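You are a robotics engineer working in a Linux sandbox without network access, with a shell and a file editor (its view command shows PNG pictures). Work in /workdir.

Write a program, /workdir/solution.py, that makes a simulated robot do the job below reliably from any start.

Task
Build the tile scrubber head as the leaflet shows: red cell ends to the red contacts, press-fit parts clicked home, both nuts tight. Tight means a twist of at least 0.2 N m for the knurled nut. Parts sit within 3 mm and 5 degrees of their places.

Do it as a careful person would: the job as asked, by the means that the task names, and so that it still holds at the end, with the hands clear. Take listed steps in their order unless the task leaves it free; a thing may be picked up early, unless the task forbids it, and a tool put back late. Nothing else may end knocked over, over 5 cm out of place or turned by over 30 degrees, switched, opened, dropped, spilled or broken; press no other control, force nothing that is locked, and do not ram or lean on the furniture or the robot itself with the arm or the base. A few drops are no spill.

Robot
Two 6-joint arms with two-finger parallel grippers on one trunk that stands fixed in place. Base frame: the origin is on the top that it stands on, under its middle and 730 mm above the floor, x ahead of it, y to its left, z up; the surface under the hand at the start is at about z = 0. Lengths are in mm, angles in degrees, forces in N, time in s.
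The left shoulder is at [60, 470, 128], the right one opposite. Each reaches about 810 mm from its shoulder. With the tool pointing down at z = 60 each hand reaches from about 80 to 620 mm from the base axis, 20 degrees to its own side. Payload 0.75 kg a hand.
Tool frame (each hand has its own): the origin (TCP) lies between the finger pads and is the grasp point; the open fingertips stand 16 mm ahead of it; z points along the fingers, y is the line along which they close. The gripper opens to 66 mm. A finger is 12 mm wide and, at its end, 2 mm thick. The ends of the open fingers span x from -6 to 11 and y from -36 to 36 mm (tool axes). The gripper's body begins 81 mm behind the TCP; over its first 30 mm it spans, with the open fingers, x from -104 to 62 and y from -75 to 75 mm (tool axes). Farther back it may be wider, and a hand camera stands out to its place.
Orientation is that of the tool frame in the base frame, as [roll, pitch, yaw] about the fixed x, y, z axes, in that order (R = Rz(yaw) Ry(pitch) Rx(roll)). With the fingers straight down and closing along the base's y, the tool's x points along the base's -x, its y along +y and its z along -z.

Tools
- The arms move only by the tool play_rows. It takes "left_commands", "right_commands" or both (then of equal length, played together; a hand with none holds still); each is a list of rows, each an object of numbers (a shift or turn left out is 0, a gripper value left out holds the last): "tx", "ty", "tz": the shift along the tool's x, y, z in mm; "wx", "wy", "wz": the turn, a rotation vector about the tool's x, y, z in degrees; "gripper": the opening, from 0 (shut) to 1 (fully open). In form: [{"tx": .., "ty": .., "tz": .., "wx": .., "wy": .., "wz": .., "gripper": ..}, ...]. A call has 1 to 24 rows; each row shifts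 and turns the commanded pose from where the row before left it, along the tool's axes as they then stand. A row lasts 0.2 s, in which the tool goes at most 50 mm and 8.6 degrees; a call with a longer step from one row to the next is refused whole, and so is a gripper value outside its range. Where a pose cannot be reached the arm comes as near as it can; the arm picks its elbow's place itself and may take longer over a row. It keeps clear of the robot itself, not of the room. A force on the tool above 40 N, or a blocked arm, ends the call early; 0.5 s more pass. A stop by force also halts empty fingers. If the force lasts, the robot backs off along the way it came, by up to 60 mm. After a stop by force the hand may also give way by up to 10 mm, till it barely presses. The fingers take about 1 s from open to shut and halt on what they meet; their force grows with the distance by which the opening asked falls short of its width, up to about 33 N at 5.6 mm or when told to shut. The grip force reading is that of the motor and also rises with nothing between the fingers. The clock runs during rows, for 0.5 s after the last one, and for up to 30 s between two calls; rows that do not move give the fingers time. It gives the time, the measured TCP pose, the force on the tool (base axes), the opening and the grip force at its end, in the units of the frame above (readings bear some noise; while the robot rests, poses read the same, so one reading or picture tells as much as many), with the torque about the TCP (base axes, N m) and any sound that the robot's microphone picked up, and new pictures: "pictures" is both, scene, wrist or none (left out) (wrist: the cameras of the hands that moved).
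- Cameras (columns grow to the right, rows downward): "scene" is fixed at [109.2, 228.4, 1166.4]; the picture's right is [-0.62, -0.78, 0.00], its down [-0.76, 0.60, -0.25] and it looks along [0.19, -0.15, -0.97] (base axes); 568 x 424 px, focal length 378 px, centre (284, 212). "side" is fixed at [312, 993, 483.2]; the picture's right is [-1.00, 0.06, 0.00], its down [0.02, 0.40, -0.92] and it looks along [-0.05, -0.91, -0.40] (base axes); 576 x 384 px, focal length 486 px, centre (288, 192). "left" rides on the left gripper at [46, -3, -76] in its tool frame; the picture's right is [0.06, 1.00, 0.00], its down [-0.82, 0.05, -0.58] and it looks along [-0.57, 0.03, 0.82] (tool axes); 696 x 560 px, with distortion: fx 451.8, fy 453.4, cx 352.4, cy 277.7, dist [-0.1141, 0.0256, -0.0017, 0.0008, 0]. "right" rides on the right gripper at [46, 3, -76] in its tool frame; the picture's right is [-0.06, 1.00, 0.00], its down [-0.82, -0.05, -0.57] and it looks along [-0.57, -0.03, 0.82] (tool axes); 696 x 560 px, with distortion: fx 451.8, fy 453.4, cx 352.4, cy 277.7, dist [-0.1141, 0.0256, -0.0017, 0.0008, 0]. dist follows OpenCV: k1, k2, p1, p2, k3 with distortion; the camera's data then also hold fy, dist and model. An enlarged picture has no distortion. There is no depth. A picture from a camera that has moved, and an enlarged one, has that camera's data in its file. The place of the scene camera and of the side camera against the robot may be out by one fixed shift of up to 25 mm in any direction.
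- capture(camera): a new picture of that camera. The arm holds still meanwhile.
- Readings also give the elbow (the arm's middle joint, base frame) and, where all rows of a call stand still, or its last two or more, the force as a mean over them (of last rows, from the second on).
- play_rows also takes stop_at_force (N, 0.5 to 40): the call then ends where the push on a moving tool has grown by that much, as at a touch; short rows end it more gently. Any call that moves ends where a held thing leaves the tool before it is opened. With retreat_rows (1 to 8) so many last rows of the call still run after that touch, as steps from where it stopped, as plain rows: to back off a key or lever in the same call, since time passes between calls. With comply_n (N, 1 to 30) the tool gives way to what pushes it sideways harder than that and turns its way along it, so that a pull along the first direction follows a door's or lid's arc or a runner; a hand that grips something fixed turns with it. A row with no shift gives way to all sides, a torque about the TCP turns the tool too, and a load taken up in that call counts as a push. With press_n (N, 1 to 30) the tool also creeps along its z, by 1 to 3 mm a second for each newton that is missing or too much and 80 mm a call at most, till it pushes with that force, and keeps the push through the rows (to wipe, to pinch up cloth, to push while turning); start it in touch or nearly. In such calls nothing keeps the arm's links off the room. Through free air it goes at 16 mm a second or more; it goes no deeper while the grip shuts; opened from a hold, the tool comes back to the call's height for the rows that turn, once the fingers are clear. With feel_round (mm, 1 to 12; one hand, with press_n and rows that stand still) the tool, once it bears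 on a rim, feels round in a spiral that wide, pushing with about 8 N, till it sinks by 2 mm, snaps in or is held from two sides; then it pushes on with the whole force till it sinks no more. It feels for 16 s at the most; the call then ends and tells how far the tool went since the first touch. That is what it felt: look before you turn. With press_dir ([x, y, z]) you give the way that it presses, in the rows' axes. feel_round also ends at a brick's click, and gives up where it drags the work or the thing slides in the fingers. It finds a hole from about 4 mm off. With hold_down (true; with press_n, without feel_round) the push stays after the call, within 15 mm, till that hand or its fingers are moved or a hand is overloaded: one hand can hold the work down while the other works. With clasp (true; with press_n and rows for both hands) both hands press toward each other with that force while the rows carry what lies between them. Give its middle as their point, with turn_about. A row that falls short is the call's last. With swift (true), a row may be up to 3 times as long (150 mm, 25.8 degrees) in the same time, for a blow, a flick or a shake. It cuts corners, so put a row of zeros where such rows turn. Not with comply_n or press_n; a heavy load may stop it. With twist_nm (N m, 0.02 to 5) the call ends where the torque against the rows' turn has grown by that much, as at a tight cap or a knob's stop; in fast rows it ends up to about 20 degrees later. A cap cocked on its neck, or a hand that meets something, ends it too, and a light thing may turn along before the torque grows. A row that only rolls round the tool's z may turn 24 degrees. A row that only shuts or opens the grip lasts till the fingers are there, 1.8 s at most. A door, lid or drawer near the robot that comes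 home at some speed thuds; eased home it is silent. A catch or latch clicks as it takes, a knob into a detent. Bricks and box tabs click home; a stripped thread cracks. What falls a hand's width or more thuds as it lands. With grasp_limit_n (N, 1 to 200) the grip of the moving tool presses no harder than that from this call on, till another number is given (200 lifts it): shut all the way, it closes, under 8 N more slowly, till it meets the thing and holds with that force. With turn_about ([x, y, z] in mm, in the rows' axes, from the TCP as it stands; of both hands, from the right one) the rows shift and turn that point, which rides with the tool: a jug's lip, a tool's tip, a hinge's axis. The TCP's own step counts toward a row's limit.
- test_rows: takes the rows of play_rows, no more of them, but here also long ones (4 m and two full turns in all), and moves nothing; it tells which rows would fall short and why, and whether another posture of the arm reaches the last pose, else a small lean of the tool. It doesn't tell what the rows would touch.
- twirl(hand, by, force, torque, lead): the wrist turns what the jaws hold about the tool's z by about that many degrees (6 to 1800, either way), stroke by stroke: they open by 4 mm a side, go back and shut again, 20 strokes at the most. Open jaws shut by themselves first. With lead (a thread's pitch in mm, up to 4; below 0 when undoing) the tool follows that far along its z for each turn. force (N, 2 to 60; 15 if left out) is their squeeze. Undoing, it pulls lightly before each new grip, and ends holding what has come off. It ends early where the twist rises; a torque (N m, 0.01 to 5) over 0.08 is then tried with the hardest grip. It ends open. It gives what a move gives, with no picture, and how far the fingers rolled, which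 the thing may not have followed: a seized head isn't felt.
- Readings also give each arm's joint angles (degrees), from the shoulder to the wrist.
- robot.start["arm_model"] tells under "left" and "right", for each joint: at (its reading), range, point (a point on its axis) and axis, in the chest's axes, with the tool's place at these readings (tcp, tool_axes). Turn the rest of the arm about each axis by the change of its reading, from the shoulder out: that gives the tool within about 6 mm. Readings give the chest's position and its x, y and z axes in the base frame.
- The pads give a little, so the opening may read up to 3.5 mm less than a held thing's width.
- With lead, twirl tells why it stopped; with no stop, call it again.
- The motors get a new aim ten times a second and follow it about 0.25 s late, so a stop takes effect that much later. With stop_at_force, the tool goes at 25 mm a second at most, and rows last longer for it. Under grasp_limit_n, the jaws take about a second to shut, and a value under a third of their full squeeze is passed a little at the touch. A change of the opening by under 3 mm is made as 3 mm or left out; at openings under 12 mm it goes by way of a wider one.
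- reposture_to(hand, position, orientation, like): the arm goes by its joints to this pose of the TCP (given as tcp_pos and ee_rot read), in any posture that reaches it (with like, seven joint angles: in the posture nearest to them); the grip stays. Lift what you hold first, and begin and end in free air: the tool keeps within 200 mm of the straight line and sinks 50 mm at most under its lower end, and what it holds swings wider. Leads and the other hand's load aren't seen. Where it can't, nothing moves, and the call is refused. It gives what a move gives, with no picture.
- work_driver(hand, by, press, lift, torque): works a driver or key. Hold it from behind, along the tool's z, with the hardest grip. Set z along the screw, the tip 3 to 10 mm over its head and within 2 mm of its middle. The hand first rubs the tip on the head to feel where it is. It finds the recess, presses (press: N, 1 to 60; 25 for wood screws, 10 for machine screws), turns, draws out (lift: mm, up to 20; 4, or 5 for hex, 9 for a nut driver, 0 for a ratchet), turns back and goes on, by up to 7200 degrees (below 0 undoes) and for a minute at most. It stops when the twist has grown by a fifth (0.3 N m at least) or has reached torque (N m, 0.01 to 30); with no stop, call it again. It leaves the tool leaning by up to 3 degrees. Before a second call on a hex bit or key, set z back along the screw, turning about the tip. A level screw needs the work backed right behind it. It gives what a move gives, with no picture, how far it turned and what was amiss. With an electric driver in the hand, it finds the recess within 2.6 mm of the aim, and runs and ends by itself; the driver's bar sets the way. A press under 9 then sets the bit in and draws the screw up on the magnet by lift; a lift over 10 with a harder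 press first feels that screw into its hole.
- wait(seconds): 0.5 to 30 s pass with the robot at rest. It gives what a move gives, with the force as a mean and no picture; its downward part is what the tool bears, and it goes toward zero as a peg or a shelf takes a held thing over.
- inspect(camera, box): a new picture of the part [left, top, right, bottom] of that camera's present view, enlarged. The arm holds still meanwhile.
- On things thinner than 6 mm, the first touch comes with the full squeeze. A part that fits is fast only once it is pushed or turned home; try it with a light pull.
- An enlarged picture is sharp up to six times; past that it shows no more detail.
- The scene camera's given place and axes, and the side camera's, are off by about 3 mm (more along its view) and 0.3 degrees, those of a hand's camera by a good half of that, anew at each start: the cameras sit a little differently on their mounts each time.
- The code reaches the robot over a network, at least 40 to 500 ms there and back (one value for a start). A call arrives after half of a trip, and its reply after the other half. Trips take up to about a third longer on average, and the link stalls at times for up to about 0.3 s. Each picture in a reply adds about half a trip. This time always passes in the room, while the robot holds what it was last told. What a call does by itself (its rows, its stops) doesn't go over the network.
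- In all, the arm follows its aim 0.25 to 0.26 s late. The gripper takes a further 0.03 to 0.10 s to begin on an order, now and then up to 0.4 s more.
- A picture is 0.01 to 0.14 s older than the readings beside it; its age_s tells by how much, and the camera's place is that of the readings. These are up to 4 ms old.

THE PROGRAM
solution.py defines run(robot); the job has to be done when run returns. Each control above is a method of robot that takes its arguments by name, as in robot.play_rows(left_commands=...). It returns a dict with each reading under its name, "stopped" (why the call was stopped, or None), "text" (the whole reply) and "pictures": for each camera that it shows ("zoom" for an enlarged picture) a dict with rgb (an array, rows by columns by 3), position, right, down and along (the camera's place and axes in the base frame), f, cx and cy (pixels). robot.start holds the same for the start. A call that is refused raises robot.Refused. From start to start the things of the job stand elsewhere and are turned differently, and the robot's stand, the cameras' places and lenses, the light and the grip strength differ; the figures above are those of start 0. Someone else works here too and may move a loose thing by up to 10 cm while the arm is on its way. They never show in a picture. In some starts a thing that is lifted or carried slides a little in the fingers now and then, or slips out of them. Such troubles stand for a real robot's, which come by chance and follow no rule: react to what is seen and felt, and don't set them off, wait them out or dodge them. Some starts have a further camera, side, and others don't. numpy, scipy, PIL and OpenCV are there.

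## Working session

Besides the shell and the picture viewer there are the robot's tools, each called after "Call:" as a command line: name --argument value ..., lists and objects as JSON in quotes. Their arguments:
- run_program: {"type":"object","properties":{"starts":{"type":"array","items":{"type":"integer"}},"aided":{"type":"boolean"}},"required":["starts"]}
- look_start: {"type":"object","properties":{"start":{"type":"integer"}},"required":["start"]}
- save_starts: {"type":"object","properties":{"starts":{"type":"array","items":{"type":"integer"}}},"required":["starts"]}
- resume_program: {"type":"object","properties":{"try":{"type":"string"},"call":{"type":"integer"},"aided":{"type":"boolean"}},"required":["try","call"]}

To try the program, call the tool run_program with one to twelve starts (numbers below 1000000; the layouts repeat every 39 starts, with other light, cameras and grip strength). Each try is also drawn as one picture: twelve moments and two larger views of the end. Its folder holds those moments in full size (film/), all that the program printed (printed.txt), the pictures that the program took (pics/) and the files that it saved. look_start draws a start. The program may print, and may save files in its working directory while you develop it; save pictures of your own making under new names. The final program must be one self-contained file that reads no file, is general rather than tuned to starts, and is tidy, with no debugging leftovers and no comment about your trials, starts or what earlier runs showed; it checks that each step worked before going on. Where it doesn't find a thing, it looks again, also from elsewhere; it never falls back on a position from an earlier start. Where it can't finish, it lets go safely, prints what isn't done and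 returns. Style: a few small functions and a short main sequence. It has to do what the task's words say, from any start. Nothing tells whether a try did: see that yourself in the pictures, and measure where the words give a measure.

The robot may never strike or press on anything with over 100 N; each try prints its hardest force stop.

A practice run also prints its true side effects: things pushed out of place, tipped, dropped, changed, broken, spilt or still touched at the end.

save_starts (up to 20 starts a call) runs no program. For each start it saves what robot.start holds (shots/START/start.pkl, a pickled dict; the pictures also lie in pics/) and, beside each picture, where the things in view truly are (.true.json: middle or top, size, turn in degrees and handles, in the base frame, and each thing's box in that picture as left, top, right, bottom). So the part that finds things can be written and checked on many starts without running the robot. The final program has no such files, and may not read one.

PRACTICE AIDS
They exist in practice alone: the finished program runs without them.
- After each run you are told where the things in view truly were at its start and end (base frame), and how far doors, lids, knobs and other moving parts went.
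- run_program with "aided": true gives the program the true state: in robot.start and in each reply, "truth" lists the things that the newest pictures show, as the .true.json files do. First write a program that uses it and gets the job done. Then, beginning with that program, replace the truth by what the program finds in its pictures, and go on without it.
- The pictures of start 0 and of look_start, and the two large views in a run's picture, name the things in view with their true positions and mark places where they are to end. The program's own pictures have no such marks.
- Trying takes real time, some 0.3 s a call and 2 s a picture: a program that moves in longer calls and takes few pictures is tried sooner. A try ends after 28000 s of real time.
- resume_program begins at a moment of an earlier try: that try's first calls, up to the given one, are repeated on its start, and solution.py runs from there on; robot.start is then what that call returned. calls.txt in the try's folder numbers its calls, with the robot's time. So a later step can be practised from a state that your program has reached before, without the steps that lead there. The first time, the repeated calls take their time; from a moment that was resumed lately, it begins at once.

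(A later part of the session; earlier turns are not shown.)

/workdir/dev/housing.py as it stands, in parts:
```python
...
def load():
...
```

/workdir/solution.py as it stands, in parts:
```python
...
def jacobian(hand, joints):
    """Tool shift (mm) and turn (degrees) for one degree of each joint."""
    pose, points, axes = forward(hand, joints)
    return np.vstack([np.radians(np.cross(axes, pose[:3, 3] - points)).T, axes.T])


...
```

```bash
cd /workdir; cat dev/lib.py dev/exp2.py dev/exp3.py dev/fitlib.py dev/tsurvey.py; cat dev/base1.py
```

```text
import glob,pickle,sys,time
for f in sorted(glob.glob('/workdir/src/[a-y]_*.py')): exec(compile(open(f).read(),f,'exec'))
np.set_printoptions(precision=2,suppress=True,linewidth=200)
def rpose(r,h): return frame(r[h+'_tcp_pos'],Rotation.from_euler('xyz',r[h+'_ee_rot'],degrees=True).as_matrix())
def draw(view,items,k=1,gamma=.65,im=None):
    if im is None: im=(255*(view.rgb[:,:,::-1]/255.)**gamma).astype(np.uint8); im=cv2.resize(im,None,fx=k,fy=k,interpolation=cv2.INTER_CUBIC)
    for it in items:
        shape,pose=it[:2];col=it[2] if len(it)>2 else (255,0,255)
        _,e=view.visible_edges(shape,pose)
        for p in view.pixels(apply(pose,e[:,:3])): cv2.circle(im,tuple(((p+.5)*k*16-8).astype(int)),14,col,-1,cv2.LINE_AA,4)
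    return im
def sheet(ims,cols,name='/workdir/tmp/a.png',size=None):
    if size is None: size=ims[0].shape[1::-1]
    ims=[cv2.resize(i,size,interpolation=cv2.INTER_AREA) for i in ims]
    while len(ims)%cols: ims.append(ims[0]*0)
    cv2.imwrite(name,np.vstack([np.hstack(ims[i:i+cols]) for i in range(0,len(ims),cols)]))
import pickle
LOG=[]
def mk(h,p,tilt=0,spin=0,az=0):
    d=np.array(p)-shoulder(h);return frame(p,rz(math.degrees(math.atan2(d[1],d[0]))+az)@ry(180-tilt)@rz(spin))
class Both:
    def __init__(s,robot): s.robot=robot;s.take(robot.start);s.aim={h:inverse(h,frame(s.r[h+'_tcp_pos'],ry(180))) for h in SIDE}
    def take(s,r):
        s.r=r;s.q={h:inverse(h,frame(r[h+'_tcp_pos'],Rotation.from_euler('xyz',r[h+'_ee_rot'],degrees=True).as_matrix())) for h in SIDE}
    def play(s,tag,aims,**k):
        cmd={}
        for h in aims:
            A=forward(h,s.aim[h])[0];rows=[]
            for a in aims[h]:
                B=forward(h,a)[0];d=inv(A)@B;rows.append(dict(zip(('tx','ty','tz','wx','wy','wz'),map(float,np.r_[d[:3,3],turn_of(d)]))));A=B
            cmd[h+'_commands']=rows;s.aim[h]=aims[h][-1].copy()
        s.take(s.robot.play_rows(**cmd,**k))
        if s.r['stopped']:
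            print(tag,s.r['stopped'])
            for h in aims: s.aim[h]=s.q[h].copy()
        LOG.append(dict(tag=tag,q=s.q,aim=dict(s.aim),r={k:v for k,v in s.r.items() if k!='pictures'}))
    def to(s,tag,goal,n,still=0,**k):
        t=(np.arange(n)+1)/n;t=np.r_[t*t*(3-2*t),[1]*still]
        s.play(tag,{h:[s.aim[h]+(goal[h]-s.aim[h])*x for x in t] for h in goal},**k)
def run(robot):
    try: main(robot)
    finally: pickle.dump(LOG,open('log.pkl','wb'))
def main(robot):
    rng=np.random.default_rng(1);B=Both(robot);print(B.r['left_tcp_pos'],B.r['left_ee_rot'],B.r['right_tcp_pos'],B.r['right_ee_rot'])
    B.to('still',B.aim,1)
    Q={h:inverse(h,mk(h,[560,-SIDE[h]*140+0,150],25)) for h in SIDE}
    Q={h:np.array([10.,34,66,0,52,10]) for h in SIDE}
    Q['left'][0]=55;Q['right'][0]=5
    B.to('go',{h:Q[h]-[0,8,0,0,0,0] for h in SIDE},24)
    Q={h:Q[h]-[0,6,0,0,0,0] for h in SIDE}
    B.to('go',Q,6,2)
    for joints in ((2,4),(0,3)):
        step={h:np.eye(6)[j]*(.04 if j==0 else .12) for h,j in zip(SIDE,joints)}
        for sg in [1]*14+[-1]*20: B.to('stair%d'%joints[0],{h:B.aim[h]+sg*step[h] for h in SIDE},1)
        B.to('go',Q,2)
    back=np.array([.8,3.4,2,-1.8,-2.5,1.5])
    for n in (3,8):
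        for i in range(5):
            G={h:Q[h]+rng.normal(0,.15,6) for h in SIDE}
            t=(np.arange(n)+1)/n
            B.play('canon%d'%n,{h:[G[h]-back]*2+[G[h]-back*(1-x) for x in t]+[G[h]] for h in SIDE})
    B.to('rest',B.aim,3)
    amp=np.array([.35,1.6,-.9,-.7,-.9,.7])
    for i in range(5):
        G={h:Q[h]+rng.normal(0,.4,6) for h in SIDE}
        B.play('dither',{h:[G[h]+amp*(-1)**(k//2)*(1-(k//2)/10) for k in range(20)]+[G[h]] for h in SIDE})
    for i in range(5):
        G={h:Q[h]+rng.normal(0,.4,6) for h in SIDE}
        B.play('dither1',{h:[G[h]+1.5*amp*(-1)**k*(1-k/12) for k in range(12)]+[G[h]] for h in SIDE})
    B.to('j2',{h:B.aim[h]+[0,1.2,0,0,0,0] for h in SIDE},1)
    for i in range(4): B.to('j2',{h:B.aim[h]+[0,.25,0,0,0,0] for h in SIDE},2)
    pickle.dump(LOG,open('log.pkl','wb'))
import pickle
LOG={}
def enlarged(robot, scene, points, fineness):
    """One picture of the part of the scene around these points, pieced together from enlargements."""
    zoom = min(6.0, fineness / scene.scale_at(points.mean(axis=0)))
    pixels = np.clip(scene.pixels(points), 0, scene.size - 1)
    low, high, tile = pixels.min(axis=0), pixels.max(axis=0) + 1, np.floor(scene.size / zoom)
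    low = np.floor(low)
    canvas = np.zeros((*np.ceil((high - low) * zoom).astype(int)[::-1], 3), np.uint8)
    centre = (scene.centre + 0.5 - low) * zoom
    n=0
    for cell in np.unique((pixels - low) // (tile - 2), axis=0):
        corner = np.minimum(low + cell * (tile - 2), scene.size - tile)
        piece = robot.inspect(camera="scene", box=[*map(int, corner), *map(int, corner + tile)])["pictures"]["zoom"]
        k = zoom * scene.focal[0] / piece["f"]
        shift = centre - k * np.array([piece["cx"], piece["cy"]]) + 0.5 * (k - 1)
        cv2.warpAffine(piece["rgb"], np.c_[k * np.eye(2), shift], canvas.shape[1::-1], canvas, borderMode=cv2.BORDER_TRANSPARENT)
        n+=1
    print(n,'tiles',canvas.shape,round(zoom,2))
    return dict(piece, rgb=canvas, f=zoom * scene.focal[0], fy=zoom * scene.focal[0], cx=centre[0], cy=centre[1])
def run(robot):
    try:
        r=robot.start;LOG['start']=dict(r)
        aim={h:inverse(h,frame(r[h+'_tcp_pos'],Rotation.from_euler('xyz',r[h+'_ee_rot'],degrees=True).as_matrix())) for h in SIDE}
        g=np.array([99.,-17,106,0,91,-90]);cmd={}
        for h in SIDE:
            A=forward(h,aim[h])[0];rows=[];t=(np.arange(36)+1)/36;t=np.r_[t*t*(3-2*t),1,1]
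            for x in t:
                B=forward(h,aim[h]+(g-aim[h])*x)[0];d=inv(A)@B;rows.append(dict(zip(('tx','ty','tz','wx','wy','wz'),map(float,np.r_[d[:3,3],turn_of(d)]))));A=B
            cmd[h+'_commands']=rows
        robot.play_rows(**{k:v[:19] for k,v in cmd.items()})
        r=robot.play_rows(**{k:v[19:] for k,v in cmd.items()},pictures='scene');LOG['park']=r
        print(r['stopped'],r['left_tcp_pos'],r['right_tcp_pos'])
        scene=View(r['pictures']['scene'])
        pts=np.array([[x,y,20.] for x in range(130,611,20) for y in range(-560,521,20)])
        LOG['mosaic']=enlarged(robot,scene,pts,1.4)
    finally: pickle.dump(LOG,open('log.pkl','wb'))
exec(open('/workdir/dev/lib.py').read())
def finger_shape(sign):
    sh=Shape()
    def sec(z,x0,x1,t): return [[x,sign*y,z] for x in (x0,x1) for y in (0,t)]
    sh.solid(sec(15.2,-2.6,8.2,1.2)+sec(-42,-21,21,21)).solid(sec(-42,-21,21,21)+sec(-45,-22,27,23)+sec(-52,-24,29,24)+sec(-76,-20,20,24))
    return sh
FING=[finger_shape(-1),finger_shape(1)]
def wrist_view(r,h,pic=None):
    pic=pic or r['pictures'][h];T=rpose(r,h);w=r[h+'_gripper_width']
    return View(pic,screens=[(f,T@frame([0,s*w/2,0]),1.2) for f,s in zip(FING,(-1,1))])
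def realign(view,pose,shift):
    # turn about the eye so that the pose moves by this pixel shift
    eye=view.pose[:3,3];c=view.pose[:3,:3]
    R=turn(np.degrees(c@np.array([-shift[1],shift[0],0])/view.focal[0]))
    return frame(eye+R@(pose[:3,3]-eye),R@pose[:3,:3])
def fit_params(build,P,free,obs,rounds=(4,3,2,2),sig=3.0):
    """obs: list of dict(view,pose,prior,stiff). joint fit of params."""
    for reach in rounds:
        sh=build(P);n=len(free);H=np.eye(n)/sig**2;g=np.zeros(n)
        alt=[build({**P,k:P[k]+.002}) for k in free];sc=[]
        for o in obs:
            v=o['view'];f=refine(v,sh,o['pose'],o['prior'],o['stiff'],(reach,reach));o['pose']=f.pose;o['score']=f.score;sc.append(f.score)
            idx,e=v.visible_edges(sh,o['pose'])
            if len(e)<12: continue
            pts,px,nr=v.trace(e,o['pose']);off,st=v.match(px,nr,reach+1);A=v.pull(pts,nr,o['pose'][:3,3]);eye=apply(inv(o['pose']),v.pose[:3,3])
            n0=len(sh.candidates(eye));B=[]
            for a in alt:
                c=a.candidates(eye)
                B.append(((v.pixels(apply(o['pose'],c[idx,:3]))-px)*nr).sum(1)/.002 if len(c)==n0 else np.zeros(len(idx)))
            B=np.array(B).T;w=e[:,6]*st/(1+(off/(.6*reach))**2)**2
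            Haa=(A.T*w)@A+o['stiff'];Hab=(A.T*w)@B;ga=(A.T*w)@off-o['stiff']@gap(o['prior'],o['pose'])
            H+=(B.T*w)@B-Hab.T@np.linalg.solve(Haa,Hab);g+=(B.T*w)@off-Hab.T@np.linalg.solve(Haa,ga)
        d=np.linalg.solve(H,g)
        for k,x in zip(free,d): P[k]+=float(np.clip(x*1.2,-2,2))
        print('reach',reach,'score %.3f'%np.mean(sc),'max step %.2f'%np.abs(d).max())
    print({k:round(P[k],2) for k in P})
    return P
exec(open('/workdir/dev/lib.py').read())
lay=pickle.load(open('/workdir/tmp/layouts.pkl','rb'))
BOARD=Shape().solid(box((-165,165),(-455,455),(TABLE,0)))
G=Terrain([(BOARD,np.eye(4)),(HOUSING,np.eye(4))])
def scene(s):
    L=pickle.load(open(f'/workdir/runs/010_start{s}/log.pkl','rb'))
    v=View(L['mosaic']);H=frame([*lay[s][:2],17])
    c=best_shifts(v,HOUSING,H,48,3,2)
    p=H.copy();p[:3,3]=v.on_plane(v.pixels(H[:3,3])+c[0][1],17)[0]
    f=refine(v,HOUSING,p,p,firmness(25,(.3,.3,3)),(6,4,3,2,2,2))
    v.pose=inv(f.pose)@v.pose
    v.board=v.tone_at(np.array([[x,y,0.] for x in range(-150,160,20) for y in range(-440,450,20)]))
    return v,L['start']['truth'],H
ORDER=[(PLATE,1),(RING,2),(DISC,2),(LOCK,2),(DRIVE,2),(CELL,2),(IDLER,2),(MODULE,1),(MOTOR,1),(NUT,2),(FUSE,1),(PINION,1)]
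if __name__=='__main__':
  for s in map(int,sys.argv[1:]):
    v,truth,H=scene(s);known=[(HOUSING,np.eye(4))]+[(Shape().turned([(100,0,0),(100,70,0)]),frame(shoulder(h)*[1,1,0]-H[:3,3])) for h in SIDE];items=[];print('start',s)
    for kind,n in ORDER:
        t=time.time()
        fits=locate(v,kind,G,lambda p:-300<p[0]<180 and abs(p[1])<600,np.array([0,0,10.]),known,n+3)
        out=[]
        for i,f in enumerate(fits):
            m=apply(f.pose,kind.middle);c=[t for t in truth if norm(np.array(t['centre'][:2])-H[:2,3]-m[:2])<12]
            out.append('%.2f/%.2f(%d,%d,%d t%d%s)'%(f.merit,f.score,*m,tilt_of(f.pose),' ='+c[0]['name'][:5]+' t%d z%d'%(c[0]['tilt'],c[0]['centre'][2]-17) if c else ''))
            if i<n:
                items.append((kind.shape,f.pose))
                if kind not in(NUT,FUSE): known.append((kind.rough,f.pose))
        print('  %-6s %.1fs'%(kind.name[:6],time.time()-t),*out)
    cv2.imwrite(f'/workdir/tmp/s{s}.png',draw(v,items))
import numpy as np, pickle, cv2, math, time
from scipy.spatial.transform import Rotation as Rot
np.set_printoptions(precision=2,suppress=True,linewidth=200)
LOG=[]
def rx(a): return Rot.from_euler('x',a,degrees=True).as_matrix()
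def ry(a): return Rot.from_euler('y',a,degrees=True).as_matrix()
def rz(a): return Rot.from_euler('z',a,degrees=True).as_matrix()
def tf(R=np.eye(3),p=(0,0,0)):
    T=np.eye(4);T[:3,:3]=R;T[:3,3]=p;return T
SG={'left':-1,'right':1}
def shoulder(h): return np.array([60,-470.*SG[h],128.])
def fk(h,q):
    s=SG[h];R=rz(s*q[0])@ry(q[1]);p=shoulder(h)+R@[60,0,300];R=R@ry(q[2]);p=p+R@[0,0,300]
    R=R@rz(s*q[3])@ry(q[4])@rz(s*q[5]);return tf(R,p+R@[0,0,200])
def ik(h,T):
    s=SG[h];w=T[:3,3]-200*T[:3,2]-shoulder(h);a=math.hypot(60,300);d=np.linalg.norm(w)
    q0=s*math.degrees(math.atan2(w[1],w[0]))
    c=(d*d-a*a-300*300)/(2*a*300)
    if c>1: return None
    bend=math.acos(c);off=math.atan2(60,300)
    q1=math.degrees(math.atan2(math.hypot(w[0],w[1]),w[2])-math.atan2(300*math.sin(bend),a+300*c)-off);q2=math.degrees(bend+off)
    M=(rz(s*q0)@ry(q1+q2)).T@T[:3,:3]
    e=Rot.from_matrix(M).as_euler('ZYZ',degrees=True)
    return np.array([q0,q1,q2,s*e[0],e[1],s*e[2]])
def pose(r,h): return tf(Rot.from_euler('xyz',r[h+'_ee_rot'],degrees=True).as_matrix(),r[h+'_tcp_pos'])
def mk(h,p,tilt=0,spin=0):
    d=np.array(p)-shoulder(h);az=math.degrees(math.atan2(d[1],d[0]))
    return tf(rz(az)@ry(180-tilt)@rz(spin),p)
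def rows_between(A,B,step=40,ang=8,nmin=1):
    rv=Rot.from_matrix(A[:3,:3].T@B[:3,:3]).as_rotvec(degrees=True)
    d=B[:3,3]-A[:3,3]
    n=max(nmin,int(np.ceil(max(np.linalg.norm(d)/step,np.linalg.norm(rv)/ang))))
    rows=[];R=A[:3,:3]
    for i in range(n):
        t=R.T@d/n; w=rv/n
        rows.append(dict(tx=t[0],ty=t[1],tz=t[2],wx=w[0],wy=w[1],wz=w[2])); R=R@Rot.from_rotvec(w,degrees=True).as_matrix()
    return rows
def timed(f,tag,cmd=None,**k):
    t=time.time();r=f(**k);LOG.append((tag,cmd,dict(r),time.time()-t));return r
class Arm:
    def __init__(s,robot,h):
        s.robot=robot;s.h=h;s.r=robot.start;s.cmd=pose(s.r,h)
    def play(s,rows,**k):
        s.r=timed(s.robot.play_rows,s.h,s.cmd.copy(),**{s.h+'_commands':rows},**k)
        if s.r['stopped'] or 'out of reach' in s.r['text']:
            print('!!',s.r['stopped'],[l for l in s.r['text'].split('\n') if 'reach' in l])
            if s.r['stopped']: s.cmd=pose(s.r,s.h)
        return s.r
    def go(s,T,pictures='none',gripper=None,step=45,still=0,nmin=1,**k):
        assert ik(s.h,T) is not None
        rows=rows_between(s.cmd,T,step,nmin=nmin)+[{} for _ in range(still)]; s.cmd=T.copy()
        if gripper is not None: rows[0]['gripper']=gripper
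        while len(rows)>24: s.play(rows[:24]); rows=rows[24:]
        if pictures!='none': k['pictures']=pictures
        return s.play(rows,**k)
def dump(name='log.pkl'):
    pickle.dump(LOG,open(name,'wb'))
```

View /workdir/start0/pics/000_scene.png

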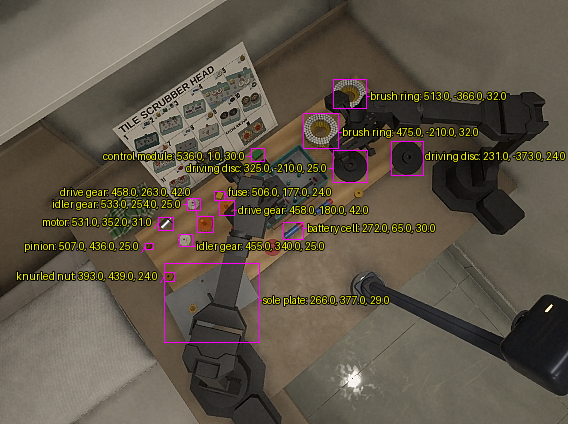

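View /workdir/start0/pics/000_side.png

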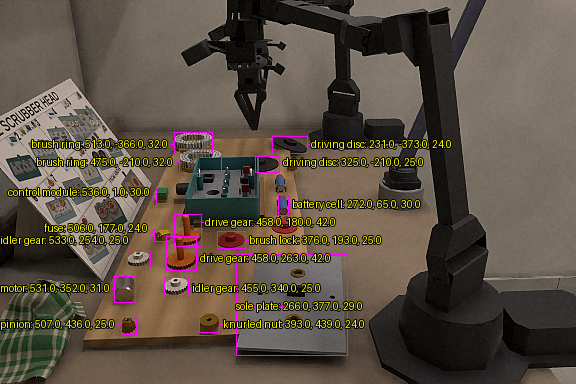

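```bash
cd /workdir; ls tmp pics shots | head -150; ls runs/006_start0 runs/006_start0/pics | head -80
```

```text
pics:

shots:
0
1
10
11
12
13
14
15
16
17
18
19
2
3
4
5
6
7
8
9

tmp:
a.png
a.py
all.pkl
b.png
bt.py
c.png
colours.pkl
crop.py
err.pkl
hp.pkl
hp2.pkl
k.py
layouts.pkl
m0.png
m9.png
mont.py
refit.py
refit2.py
reg.py
s0.png
s2.png
s4.png
s7.png
scale.py
scale2.py
zs.py
runs/006_start0:
calls.txt
film
film.png
log.pkl
pics
printed.txt
solution.py

runs/006_start0/pics:
000_left.json
000_left.png
000_right.json
000_right.png
000_scene.json
000_scene.png
000_side.json
000_side.png
004_scene.json
004_scene.png
005_zoom.json
005_zoom.png
006_zoom.json
006_zoom.png
007_zoom.json
007_zoom.png
008_zoom.json
008_zoom.png
009_zoom.json
009_zoom.png
010_zoom.json
010_zoom.png
011_zoom.json
011_zoom.png
012_zoom.json
012_zoom.png
016_right.json
016_right.png
017_right.json
017_right.png
021_right.json
021_right.png
022_right.json
022_right.png
026_right.json
026_right.png
027_right.json
027_right.png
031_right.json
031_right.png
032_right.json
032_right.png
039_left.json
039_left.png
040_zoom.json
040_zoom.png
041_left.json
041_left.png
042_zoom.json
042_zoom.png
```

```bash
cd /workdir; cat runs/006_start0/calls.txt | head -60; ls runs/004_start0/pics runs/002_start1/pics runs/003_start2/pics | grep png | head -120
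```

```text
1 2.7 s play_rows
2 5.3 s play_rows
3 5.6 s capture
4 5.9 s inspect
5 6.3 s inspect
6 6.7 s inspect
7 7.0 s inspect
8 7.4 s inspect
9 7.8 s inspect
10 8.1 s inspect
11 8.6 s inspect
12 9.7 s play_rows
13 11.4 s play_rows
14 12.4 s play_rows
15 15.1 s play_rows
16 16.2 s play_rows
17 19.1 s play_rows
18 20.1 s play_rows
19 22.7 s play_rows
20 23.9 s play_rows
21 26.4 s play_rows
22 27.4 s play_rows
23 30.1 s play_rows
24 31.2 s play_rows
25 34.3 s play_rows
26 35.2 s play_rows
27 37.9 s play_rows
28 40.2 s play_rows
29 41.8 s play_rows
30 42.8 s play_rows
31 45.6 s play_rows
32 46.5 s play_rows
33 46.9 s inspect
34 49.6 s play_rows
35 50.0 s inspect
000_left.png
000_right.png
000_scene.png
000_side.png
000_left.png
000_right.png
000_scene.png
000_side.png
001_zoom.png
002_zoom.png
003_zoom.png
004_zoom.png
005_zoom.png
006_zoom.png
007_zoom.png
008_zoom.png
000_left.png
000_right.png
000_scene.png
000_side.png
004_left.png
009_left.png
052_left.png
054_left.png
055_left.png
056_left.png
058_left.png
059_left.png
060_left.png
062_left.png
063_left.png
064_left.png
066_left.png
067_left.png
070_scene.png
071_right.png
072_right.png
073_right.png
075_right.png
076_right.png
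077_right.png
079_right.png
080_right.png
081_right.png
083_right.png
084_right.png
085_right.png
087_right.png
088_right.png
```

View /workdir/tmp/s0.png

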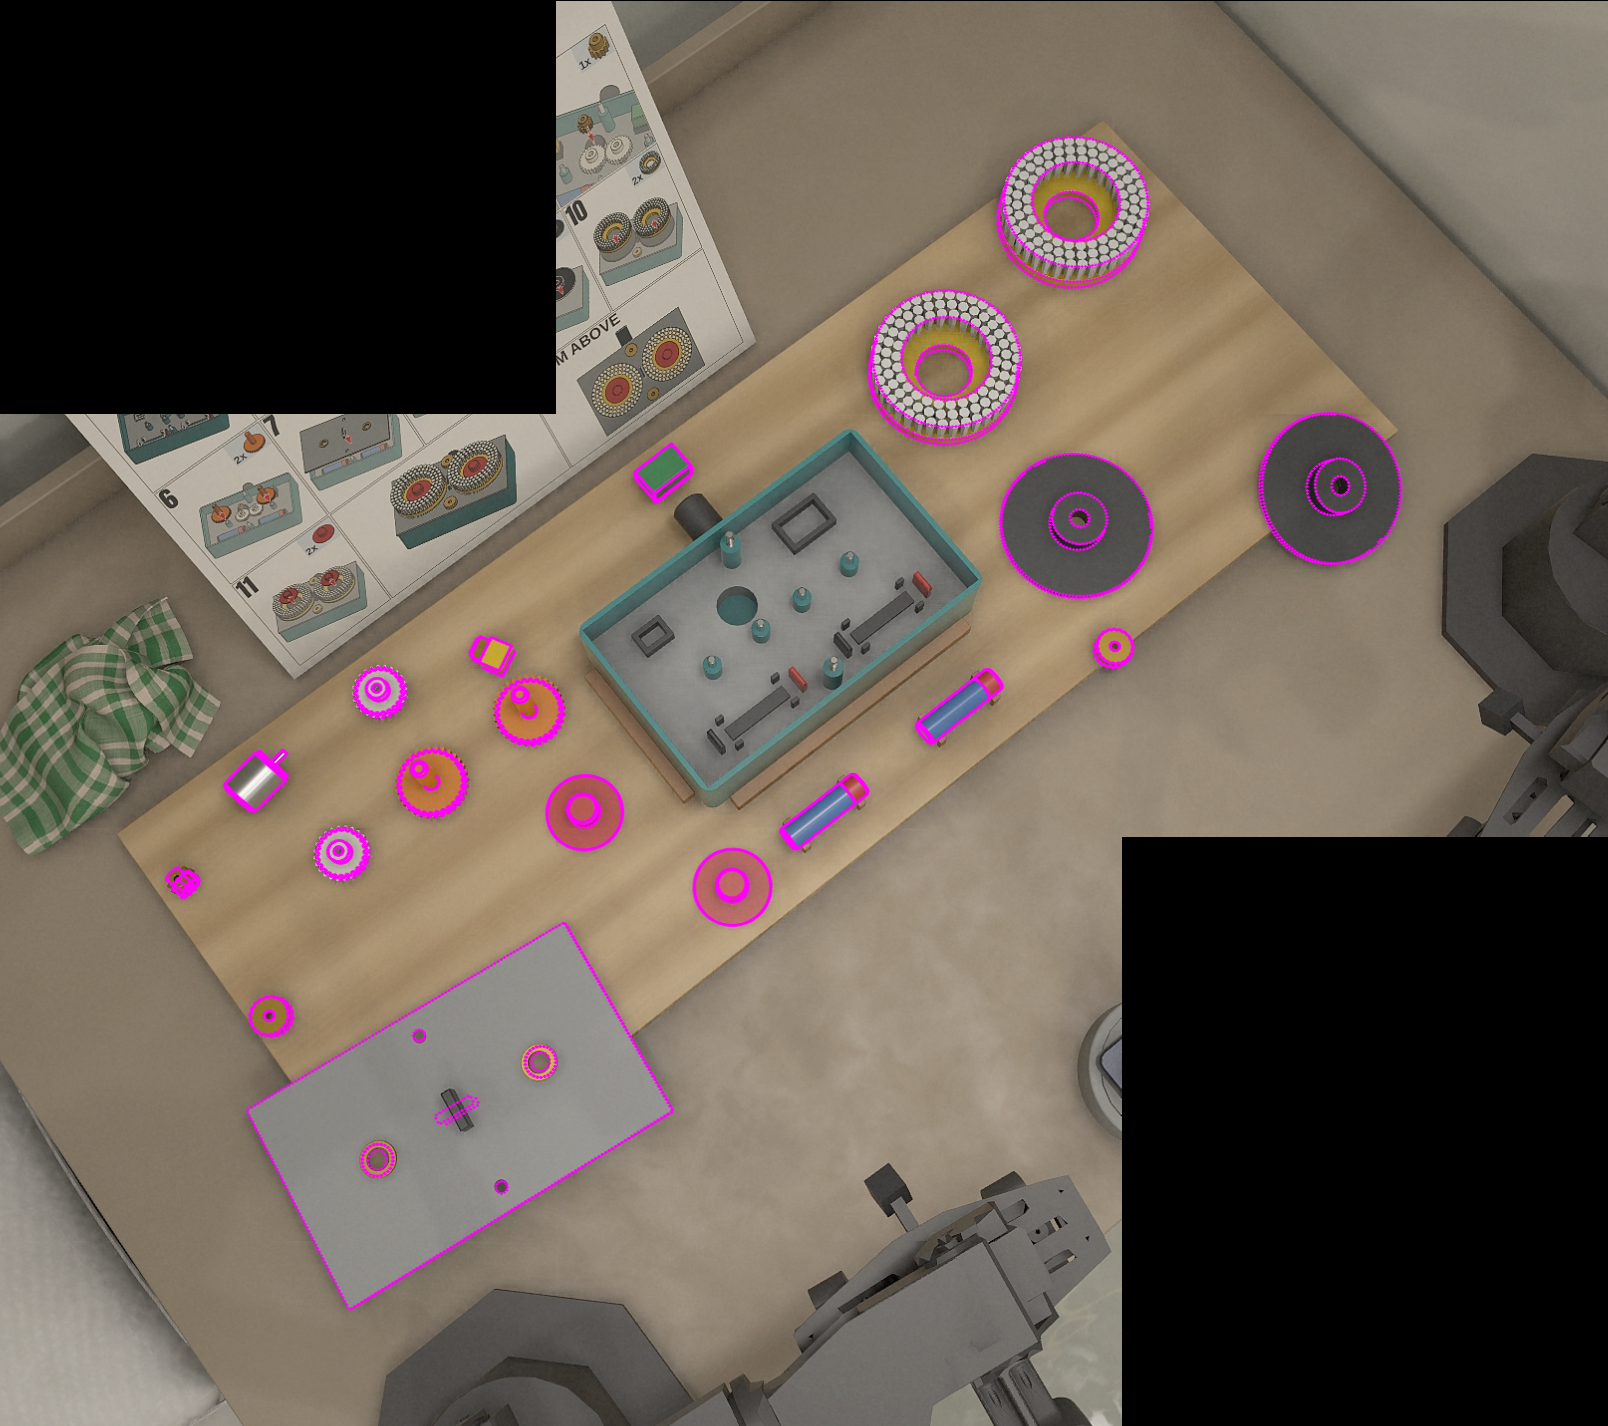

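```bash
cd /workdir; cat > tmp/stiff.py <<'E'
exec(open('/workdir/dev/lib.py').read())
for s in (0,8,9,18):
    L=pickle.load(open(f'/workdir/runs/007_start{s}/log.pkl','rb'))
    print('start',s,collections.Counter(e['tag'] for e in L if isinstance(e,dict)))
    for e in L:
        if e['tag']!='press': continue
        h=e['h'];r=e['r'];J=jacobian(h,e['q']).copy();J[:3]*=180/math.pi/1000
        F=r.get(h+'_mean force',r[h+'_contact_force']);tau=J.T@np.r_[F,r[h+'_moment']]
        print(h[0],'F',np.array(F),'M',np.array(r[h+'_moment']),'tau',tau,'d',e['aim']-e['q'],r['stopped'])
E
python3 tmp/stiff.py; sed -n '/def run/,$p' runs/007_start0/solution.py
```

```text
start 0 Counter({'settle': 52, 'press': 20, 'far': 12, 'rest': 12, 'park': 4, 'via': 4, 'down': 4, 'unload': 4, 'up': 4})
l F [-0.32  4.25  7.3 ] M [0.49 0.12 0.03] tau [-0.37 -3.41 -0.87 -0.04  0.57  0.03] d [ 0.15  1.33 -0.46  0.7  -0.06 -0.69] None
l F [-1.1   7.24 16.11] M [ 0.71  0.14 -0.03] tau [-0.23 -8.17 -2.95 -0.07  0.48 -0.03] d [ 0.16  2.08 -0.01  0.7  -0.56 -0.68] None
l F [-2.48  8.68 24.99] M [0.91 0.07 0.01] tau [  0.36 -13.18  -5.55  -0.03   0.04  -0.05] d [ 0.14  3.06  0.05  0.72 -0.8  -0.71] None
l F [-3.58 14.26 32.75] M [ 1.07  0.11 -0.01] tau [  0.33 -17.12  -6.55  -0.05   0.34  -0.07] d [ 0.1   4.    0.09  0.85 -0.98 -0.94] None
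l F [-2.45 13.31  6.55] M [0.46 0.13 0.22] tau [-0.55 -1.94  2.06  0.24  2.72  0.03] d [ 0.04  1.37 -0.44  0.19 -0.64 -0.11] None
l F [-3.66  4.67 14.7 ] M [0.62 0.12 0.24] tau [ 1.27 -7.53 -2.96 -0.36  0.84 -0.03] d [ 0.01  2.01  0.14  0.28 -1.16  0.2 ] None
l F [-5.57  4.61 25.47] M [0.92 0.14 0.28] tau [  2.36 -13.59  -6.3   -0.92   0.61  -0.12] d [-0.18  2.92  0.2   0.72 -1.7   0.07] None
l F [-8.06 12.16 33.8 ] M [-0.08 -0.07 -0.11] tau [  3.19 -18.7   -7.97  -1.35   0.6   -0.08] d [0. 0. 0. 0. 0. 0.] stopped in row 4 (left hand): the force on the tool passed its limit at 46 N (the readings are from after the stop); the commanded pose is now the measured one
r F [-2.15 -6.86  3.43] M [-0.35 -0.01  0.03] tau [ 0.42 -0.91  1.31 -0.02  1.26 -0.07] d [-0.13  0.72 -0.28  0.28 -0.02 -0.28] None
r F [-0.19  1.44  5.05] M [-0.2   0.06  0.  ] tau [ 0.29 -2.98 -2.06  0.07 -0.52  0.01] d [-0.12  0.68  0.27  0.26 -0.23 -0.25] None
r F [-0.25  0.91 15.1 ] M [-0.51  0.11  0.01] tau [ 0.27 -8.64 -5.24  0.05 -1.13 -0.01] d [-0.13  1.34  0.39  0.34 -0.5  -0.41] None
r F [-1.99 -4.47 19.39] M [-0.47  0.13  0.01] tau [  0.61 -10.6   -5.1    0.14  -0.68   0.01] d [-0.11  2.29  0.44  0.11 -0.5  -0.19] None
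r F [ -3.67 -11.25  25.33] M [-0.53  0.17 -0.02] tau [  0.71 -13.32  -5.05   0.2   -0.1    0.05] d [-0.08  3.07  0.8  -0.05 -0.85 -0.1 ] None
r F [ 0.3  0.8 -0.9] M [ 0.26  0.08 -0.05] tau [-0.13  0.21 -0.17  0.13 -0.28  0.11] d [0. 0. 0. 0. 0. 0.] stopped in row 3 (right hand): the force on the tool passed its limit at 46 N (the readings are from after the stop); the commanded pose is now the measured one
r F [ 0.81 10.78  1.55] M [-0.05  0.06 -0.07] tau [ 0.87 -1.95 -3.5  -0.3  -2.03  0.06] d [ 0.27 -0.16  0.68 -0.36 -0.64  0.81] None
r F [0.12 6.94 4.28] M [-0.27  0.05 -0.18] tau [ 0.66 -2.98 -3.15 -0.34 -1.18  0.06] d [ 0.25  0.65  0.35 -0.08 -0.55  0.54] None
r F [0.47 5.62 5.06] M [-0.3   0.08 -0.16] tau [ 0.31 -3.32 -3.04 -0.41 -0.93  0.04] d [ 0.27  0.76  0.53 -0.1  -0.59  0.5 ] None
r F [-1.72  5.85 15.97] M [-0.44  0.16 -0.19] tau [ 1.58 -9.64 -6.64 -0.85 -1.39  0.02] d [ 0.12  1.59  0.68  0.32 -1.27  0.56] None
r F [-4.41 -8.64 21.43] M [-0.53  0.2  -0.2 ] tau [  1.24 -11.16  -4.22  -0.58   1.05   0.01] d [ 0.07  2.45  0.97  0.24 -1.75  0.91] None
r F [-5.83 -9.52 31.59] M [-0.71  0.17 -0.18] tau [  1.98 -16.91  -7.26  -1.16   0.83  -0.09] d [ 0.03  3.49  0.89  0.28 -2.1   1.2 ] None
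start 8 Counter({'settle': 52, 'press': 21, 'far': 12, 'rest': 12, 'park': 4, 'via': 4, 'down': 4, 'unload': 4, 'up': 4})
l F [ 0.16 -2.01  4.9 ] M [ 0.4   0.03 -0.02] tau [ 0.18 -2.76 -2.   -0.02 -0.41 -0.04] d [ 0.81  0.75  1.12  1.17 -0.48 -2.2 ] None
l F [-0.54  2.72 17.89] M [0.76 0.08 0.01] tau [-0.03 -9.68 -4.91 -0.06 -0.42 -0.03] d [ 0.8   1.56  1.3   1.33 -1.17 -2.34] None
l F [-1.97  9.94 23.85] M [ 0.81  0.13 -0.04] tau [ -0.04 -12.39  -4.8   -0.06   0.31  -0.05] d [ 0.86  2.73  0.91  1.19 -1.05 -2.08] None
l F [-2.93 16.85 32.02] M [-0.28 -0.16 -0.02] tau [ -0.38 -17.7   -6.83  -0.16  -0.45  -0.07] d [0. 0. 0. 0. 0. 0.] stopped in row 4 (left hand): the force on the tool passed its limit at 46 N (the readings are from after the stop); the commanded pose is now the measured one
l F [  0.3  -12.34   0.51] M [0.39 0.09 0.22] tau [ 1.18 -1.24 -3.28 -0.16 -1.93  0.05] d [-0.33 -0.42  0.03  0.03 -0.44 -0.16] None
l F [ 0.02 -5.76  2.69] M [0.34 0.05 0.21] tau [ 0.51 -1.88 -2.22 -0.2  -0.81  0.05] d [-0.31  0.36 -0.06  0.02 -0.42 -0.04] None
l F [-0.58 -1.88  5.22] M [0.31 0.05 0.19] tau [ 0.39 -2.99 -1.99 -0.24 -0.24  0.05] d [-0.22  0.85  0.43  0.   -0.8   0.08] None
l F [-2.78 -3.6  15.97] M [0.64 0.04 0.23] tau [ 1.86 -9.22 -5.78 -0.8  -0.79 -0.06] d [-0.43  1.58  0.34  0.72 -1.22 -0.14] None
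l F [-4.81  5.41 22.92] M [0.76 0.04 0.24] tau [  1.88 -12.16  -5.39  -0.88   0.63  -0.11] d [-0.53  2.53  0.37  0.97 -1.81 -0.1 ] None
l F [-6.75 12.08 30.83] M [ 0.96 -0.15  0.29] tau [  2.11 -15.89  -5.96  -1.24   1.64  -0.22] d [-0.56  3.6   0.15  1.14 -1.99  0.33] None
r F [-1.29 -3.44  1.6 ] M [-0.38  0.02  0.  ] tau [ 0.32 -0.23  0.88  0.    0.84 -0.03] d [-0.44 -0.1   0.23  0.14 -0.58 -0.15] None
r F [-1.8  -4.27  4.22] M [-0.35  0.01  0.  ] tau [ 0.51 -1.74  0.15  0.04  0.69 -0.03] d [-0.42  0.41  0.71  0.12 -0.86 -0.11] None
r F [-0.79  2.23  8.99] M [-0.49  0.05  0.06] tau [ 0.81 -5.16 -3.47  0.06 -0.79 -0.08] d [-0.42  0.46  0.9   0.12 -0.71 -0.11] None
r F [-1.5  -3.97 17.55] M [-0.71  0.04  0.04] tau [ 0.41 -9.46 -4.55 -0.05 -0.43 -0.09] d [-0.4   1.36  1.08  0.09 -1.19 -0.07] None
r F [-2.66 -9.54 22.95] M [-0.75  0.18  0.04] tau [  0.38 -12.08  -4.78   0.06  -0.04  -0.02] d [-0.36  2.33  1.11  0.04 -1.39  0.01] None
r F [ -4.12 -17.08  31.07] M [-0.82  0.17  0.03] tau [  0.25 -16.13  -5.42   0.02   0.35  -0.03] d [-0.34  3.37  1.    0.01 -1.52  0.06] None
r F [ 1.23 10.31  2.23] M [-0.3   0.1  -0.15] tau [ 0.44 -2.07 -3.36 -0.37 -1.69  0.04] d [-0.18 -0.22  0.69 -0.56 -0.8   0.34] None
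r F [0.58 4.76 4.74] M [-0.28  0.07 -0.19] tau [ 0.07 -3.02 -2.69 -0.38 -0.75  0.07] d [-0.24  0.55  0.53 -0.43 -0.66  0.19] None
r F [-0.61  2.28  8.37] M [-0.29  0.06 -0.13] tau [ 0.51 -4.91 -3.2  -0.47 -0.5   0.01] d [-0.3   0.64  0.91 -0.32 -0.99  0.33] None
r F [-3.45 -4.14 17.98] M [-0.65  0.1  -0.25] tau [ 1.25 -9.51 -4.23 -0.61  0.56 -0.03] d [-0.42  1.47  1.2  -0.09 -1.8   0.58] None
r F [-5.21 -9.17 28.29] M [-0.96  0.07 -0.28] tau [  1.61 -14.74  -5.98  -1.09   1.28  -0.15] d [-0.56  2.41  1.19  0.34 -2.39  0.55] None
start 9 Counter({'settle': 52, 'press': 17, 'far': 12, 'rest': 12, 'park': 4, 'via': 4, 'down': 4, 'unload': 4, 'up': 4})
l F [0.17 3.62 4.57] M [0.44 0.15 0.03] tau [-0.58 -1.91 -0.15 -0.05  0.66  0.05] d [-0.01  1.31 -0.1   0.36 -0.19 -0.27] None
l F [ 0.52 -0.42 13.84] M [0.64 0.21 0.03] tau [-0.28 -7.71 -4.55  0.01 -0.73  0.06] d [-0.02  1.84  0.17  0.37 -0.69 -0.3 ] None
l F [-0.67  5.8  20.69] M [0.8  0.29 0.  ] tau [ -0.33 -10.99  -4.98   0.02  -0.15   0.05] d [-0.03  2.81  0.17  0.58 -0.86 -0.48] None
l F [-1.93 13.31 29.58] M [1.03 0.3  0.03] tau [ -0.56 -15.32  -5.73  -0.04   0.48   0.06] d [-0.03  3.65  0.48  0.51 -1.4  -0.34] None
l F [ 0.29 -2.24  5.23] M [0.35 0.06 0.22] tau [-0.1  -2.98 -2.05 -0.36 -0.21  0.06] d [ 0.05  1.28  0.38 -0.08 -0.74  0.03] None
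l F [-1.18 -2.63 11.2 ] M [0.54 0.08 0.28] tau [ 0.75 -6.37 -3.96 -0.59 -0.37  0.03] d [-0.05  1.5   0.7   0.14 -1.23  0.2 ] None
l F [-4.61  2.48 21.55] M [0.75 0.12 0.27] tau [  2.11 -11.7   -5.74  -0.79   0.26  -0.06] d [-0.19  2.31  1.04  0.32 -2.07  0.5 ] None
l F [-6.32  8.75 30.56] M [1.03 0.12 0.24] tau [  2.34 -16.04  -6.71  -1.17   1.26  -0.21] d [-0.3   3.37  0.81  0.67 -2.45  0.51] None
r F [-2.85 -8.65  6.04] M [-0.43  0.11 -0.02] tau [ 0.53 -2.14  1.07  0.13  1.44  0.02] d [-0.23  1.55 -1.15  0.35  0.33 -0.5 ] None
r F [-2.21 -8.6  13.77] M [-0.55  0.11 -0.03] tau [ 0.16 -6.68 -1.72  0.03  0.73  0.02] d [-0.21  2.26 -0.69  0.34 -0.05 -0.49] None
r F [ -3.43 -10.37  24.23] M [-0.73  0.2  -0.01] tau [  0.67 -12.55  -4.77   0.15   0.15   0.03] d [-0.2   3.21 -0.6   0.24 -0.29 -0.32] None
r F [ -4.55 -20.01  31.68] M [ 0.27 -0.01 -0.02] tau [  0.05 -17.03  -5.59   0.05  -0.08   0.04] d [0. 0. 0. 0. 0. 0.] stopped in row 4 (right hand): the force on the tool passed its limit at 47 N (the readings are from after the stop); the commanded pose is now the measured one
r F [ 0.71 10.06  2.25] M [-0.29  0.11 -0.19] tau [ 0.68 -2.05 -3.28 -0.26 -1.66  0.08] d [-0.03 -0.22  0.64 -0.28 -0.63  0.2 ] None
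r F [0.63 4.76 4.27] M [-0.31  0.05 -0.15] tau [ 0.09 -2.71 -2.5  -0.39 -0.73  0.02] d [-0.03  0.55  0.76 -0.24 -0.8   0.43] None
r F [-0.96  4.45  9.29] M [-0.43  0.11 -0.24] tau [ 0.89 -5.53 -3.98 -0.44 -0.8   0.06] d [-0.08  1.04  0.55 -0.11 -0.9   0.59] None
r F [-3.87 -2.17 20.27] M [-0.7   0.15 -0.26] tau [  1.73 -11.04  -5.54  -0.71   0.1   -0.02] d [-0.25  1.89  0.79  0.21 -1.58  0.57] None
r F [ -5.94 -11.54  28.59] M [-0.93  0.19 -0.23] tau [  1.78 -14.71  -5.46  -0.87   1.62  -0.14] d [-0.38  2.7   1.15  0.36 -2.56  0.89] None
start 18 Counter({'settle': 52, 'press': 19, 'far': 12, 'rest': 12, 'park': 4, 'via': 4, 'down': 4, 'unload': 4, 'up': 4})
l F [ 0.28 -5.35  5.32] M [ 0.43  0.03 -0.03] tau [ 0.54 -3.34 -3.13  0.04 -1.01 -0.05] d [-0.14  1.    0.76  0.54 -1.03 -0.36] None
l F [ 0.13 -1.21 11.55] M [ 0.57  0.07 -0.06] tau [ 0.14 -6.51 -4.   -0.05 -0.73 -0.08] d [-0.11  1.15  0.91  0.51 -1.32 -0.3 ] None
l F [-0.79  3.74 17.87] M [ 0.61  0.1  -0.01] tau [-0.   -9.7  -4.72 -0.03 -0.45 -0.02] d [-0.09  1.98  1.16  0.49 -1.6  -0.25] None
l F [-2.42 10.94 27.06] M [ 0.77  0.11 -0.05] tau [  0.08 -14.23  -5.65  -0.06   0.05  -0.07] d [-0.04  3.04  1.06  0.44 -1.97 -0.18] None
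l F [  1.07 -13.75   1.82] M [0.32 0.07 0.2 ] tau [ 0.96 -2.15 -4.13 -0.39 -2.29  0.06] d [-0.07 -0.23  0.8   0.01 -0.85  0.19] None
l F [ 0.6  -7.96  4.39] M [0.35 0.07 0.21] tau [ 0.48 -3.08 -3.39 -0.43 -1.27  0.05] d [-0.04  0.57  0.66  0.11 -0.77  0.25] None
l F [ 0.12 -5.48  4.96] M [0.34 0.06 0.21] tau [ 0.44 -3.2  -2.92 -0.37 -0.85  0.05] d [-0.03  1.02  0.52  0.13 -0.69  0.19] None
l F [-0.02 -4.42  8.86] M [0.34 0.06 0.17] tau [ 0.42 -5.45 -3.95 -0.64 -0.82  0.02] d [-0.07  0.9   0.81  0.49 -0.99  0.15] None
l F [-3.14 -1.86 18.2 ] M [0.59 0.04 0.25] tau [  1.83 -10.41  -6.07  -0.89  -0.6   -0.03] d [-0.18  1.81  0.92  0.79 -1.76  0.25] None
l F [-5.03 11.86 25.77] M [ 0.72 -0.11  0.16] tau [  1.22 -13.14  -4.52  -1.09   1.67  -0.21] d [-0.19  2.85  0.82  0.88 -2.22  0.44] None
l F [-6.22 14.6  31.16] M [-0.2   0.15 -0.11] tau [  1.85 -16.94  -6.46  -1.09   0.93   0.04] d [0. 0. 0. 0. 0. 0.] stopped in row 4 (left hand): the force on the tool passed its limit at 48 N (the readings are from after the stop); the commanded pose is now the measured one
r F [-0.46 -6.97  7.76] M [-0.44  0.18 -0.04] tau [-0.64 -3.44 -0.27 -0.02  0.91  0.07] d [-0.06  0.96  0.    0.3  -0.25 -0.05] None
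r F [-0.49 -5.4  17.65] M [-0.69  0.21 -0.01] tau [-0.4  -9.3  -4.15 -0.02 -0.13  0.04] d [-0.09  1.82  0.23  0.33 -0.65 -0.11] None
r F [ -1.88 -11.96  23.55] M [-0.76  0.22  0.02] tau [ -0.38 -12.11  -4.24  -0.04   0.44   0.01] d [-0.04  2.72  0.45  0.21 -0.96  0.11] None
r F [-0.1 -1.3 -0.1] M [ 0.13 -0.04  0.03] tau [-0.08  0.06  0.3  -0.04  0.1  -0.03] d [0. 0. 0. 0. 0. 0.] stopped in row 3 (right hand): the force on the tool passed its limit at 46 N (the readings are from after the stop); the commanded pose is now the measured one
r F [0.46 3.38 4.81] M [-0.33  0.02 -0.17] tau [ 0.01 -2.87 -2.26 -0.42 -0.45  0.02] d [ 0.12  1.17 -0.33 -0.03  0.25  0.12] None
r F [-2.19 -4.39 13.43] M [-0.45  0.08 -0.16] tau [ 0.54 -6.98 -2.81 -0.51  0.7  -0.03] d [-0.09  1.75  0.17  0.2  -0.57  0.3 ] None
r F [-5.07 -7.5  24.8 ] M [-0.84  0.05 -0.26] tau [  1.71 -12.95  -5.34  -0.92   1.14  -0.12] d [-0.16  2.58  0.54  0.05 -1.59  0.96] None
r F [ -6.44 -14.99  31.61] M [-1.04  0.08 -0.27] tau [  1.55 -15.99  -5.34  -1.11   2.39  -0.19] d [-0.34  3.38  0.84  0.28 -2.13  0.9 ] None
def run(robot):
    rng=np.random.default_rng(1)
    A={h:Arm(robot,h) for h in SIDE}
    for h,a in A.items(): a.go(mk(h,[20,-SIDE[h]*205,240],0,-SIDE[h]*90),'park',45)
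    pic=robot.capture(camera='scene')
    for h,a in A.items():
        sg=-SIDE[h]
        a.go(mk(h,[190,sg*100,200],0),'via',45,grip=0)
        for az in (0,45):
            for k in range(3):
                T=mk(h,[185+rng.uniform(-8,8),-sg*110+rng.uniform(-8,8),80+rng.uniform(-8,8)],28+rng.uniform(-2,2),0,az*sg)
                a.go(T,'far',45 if k==0 else 10)
                for i in range(4): a.go(T,'settle')
                a.follow([a.q],'rest',still=1)
            T[2,3]=30;a.go(T,'down',10);a.go(T,'settle')
            q1=inverse(h,shifted(T,[0,0,-10]));dq=q1-inverse(h,T)
            for i in range(9):
                a.play([a.aim+dq/2,a.aim+dq,a.aim+dq,a.aim+dq,a.aim+dq],'press')
                if a.r['stopped'] or abs(a.r[h+'_mean force'][2])>27: break
            T[2,3]=80;a.play([a.q],'unload');a.go(T,'up',20)
        a.go(mk(h,[190,sg*100,200],0),'via',45);a.go(mk(h,[20,sg*205,240],0,sg*90),'park',45)
    pickle.dump(LOG,open('log.pkl','wb'))
```

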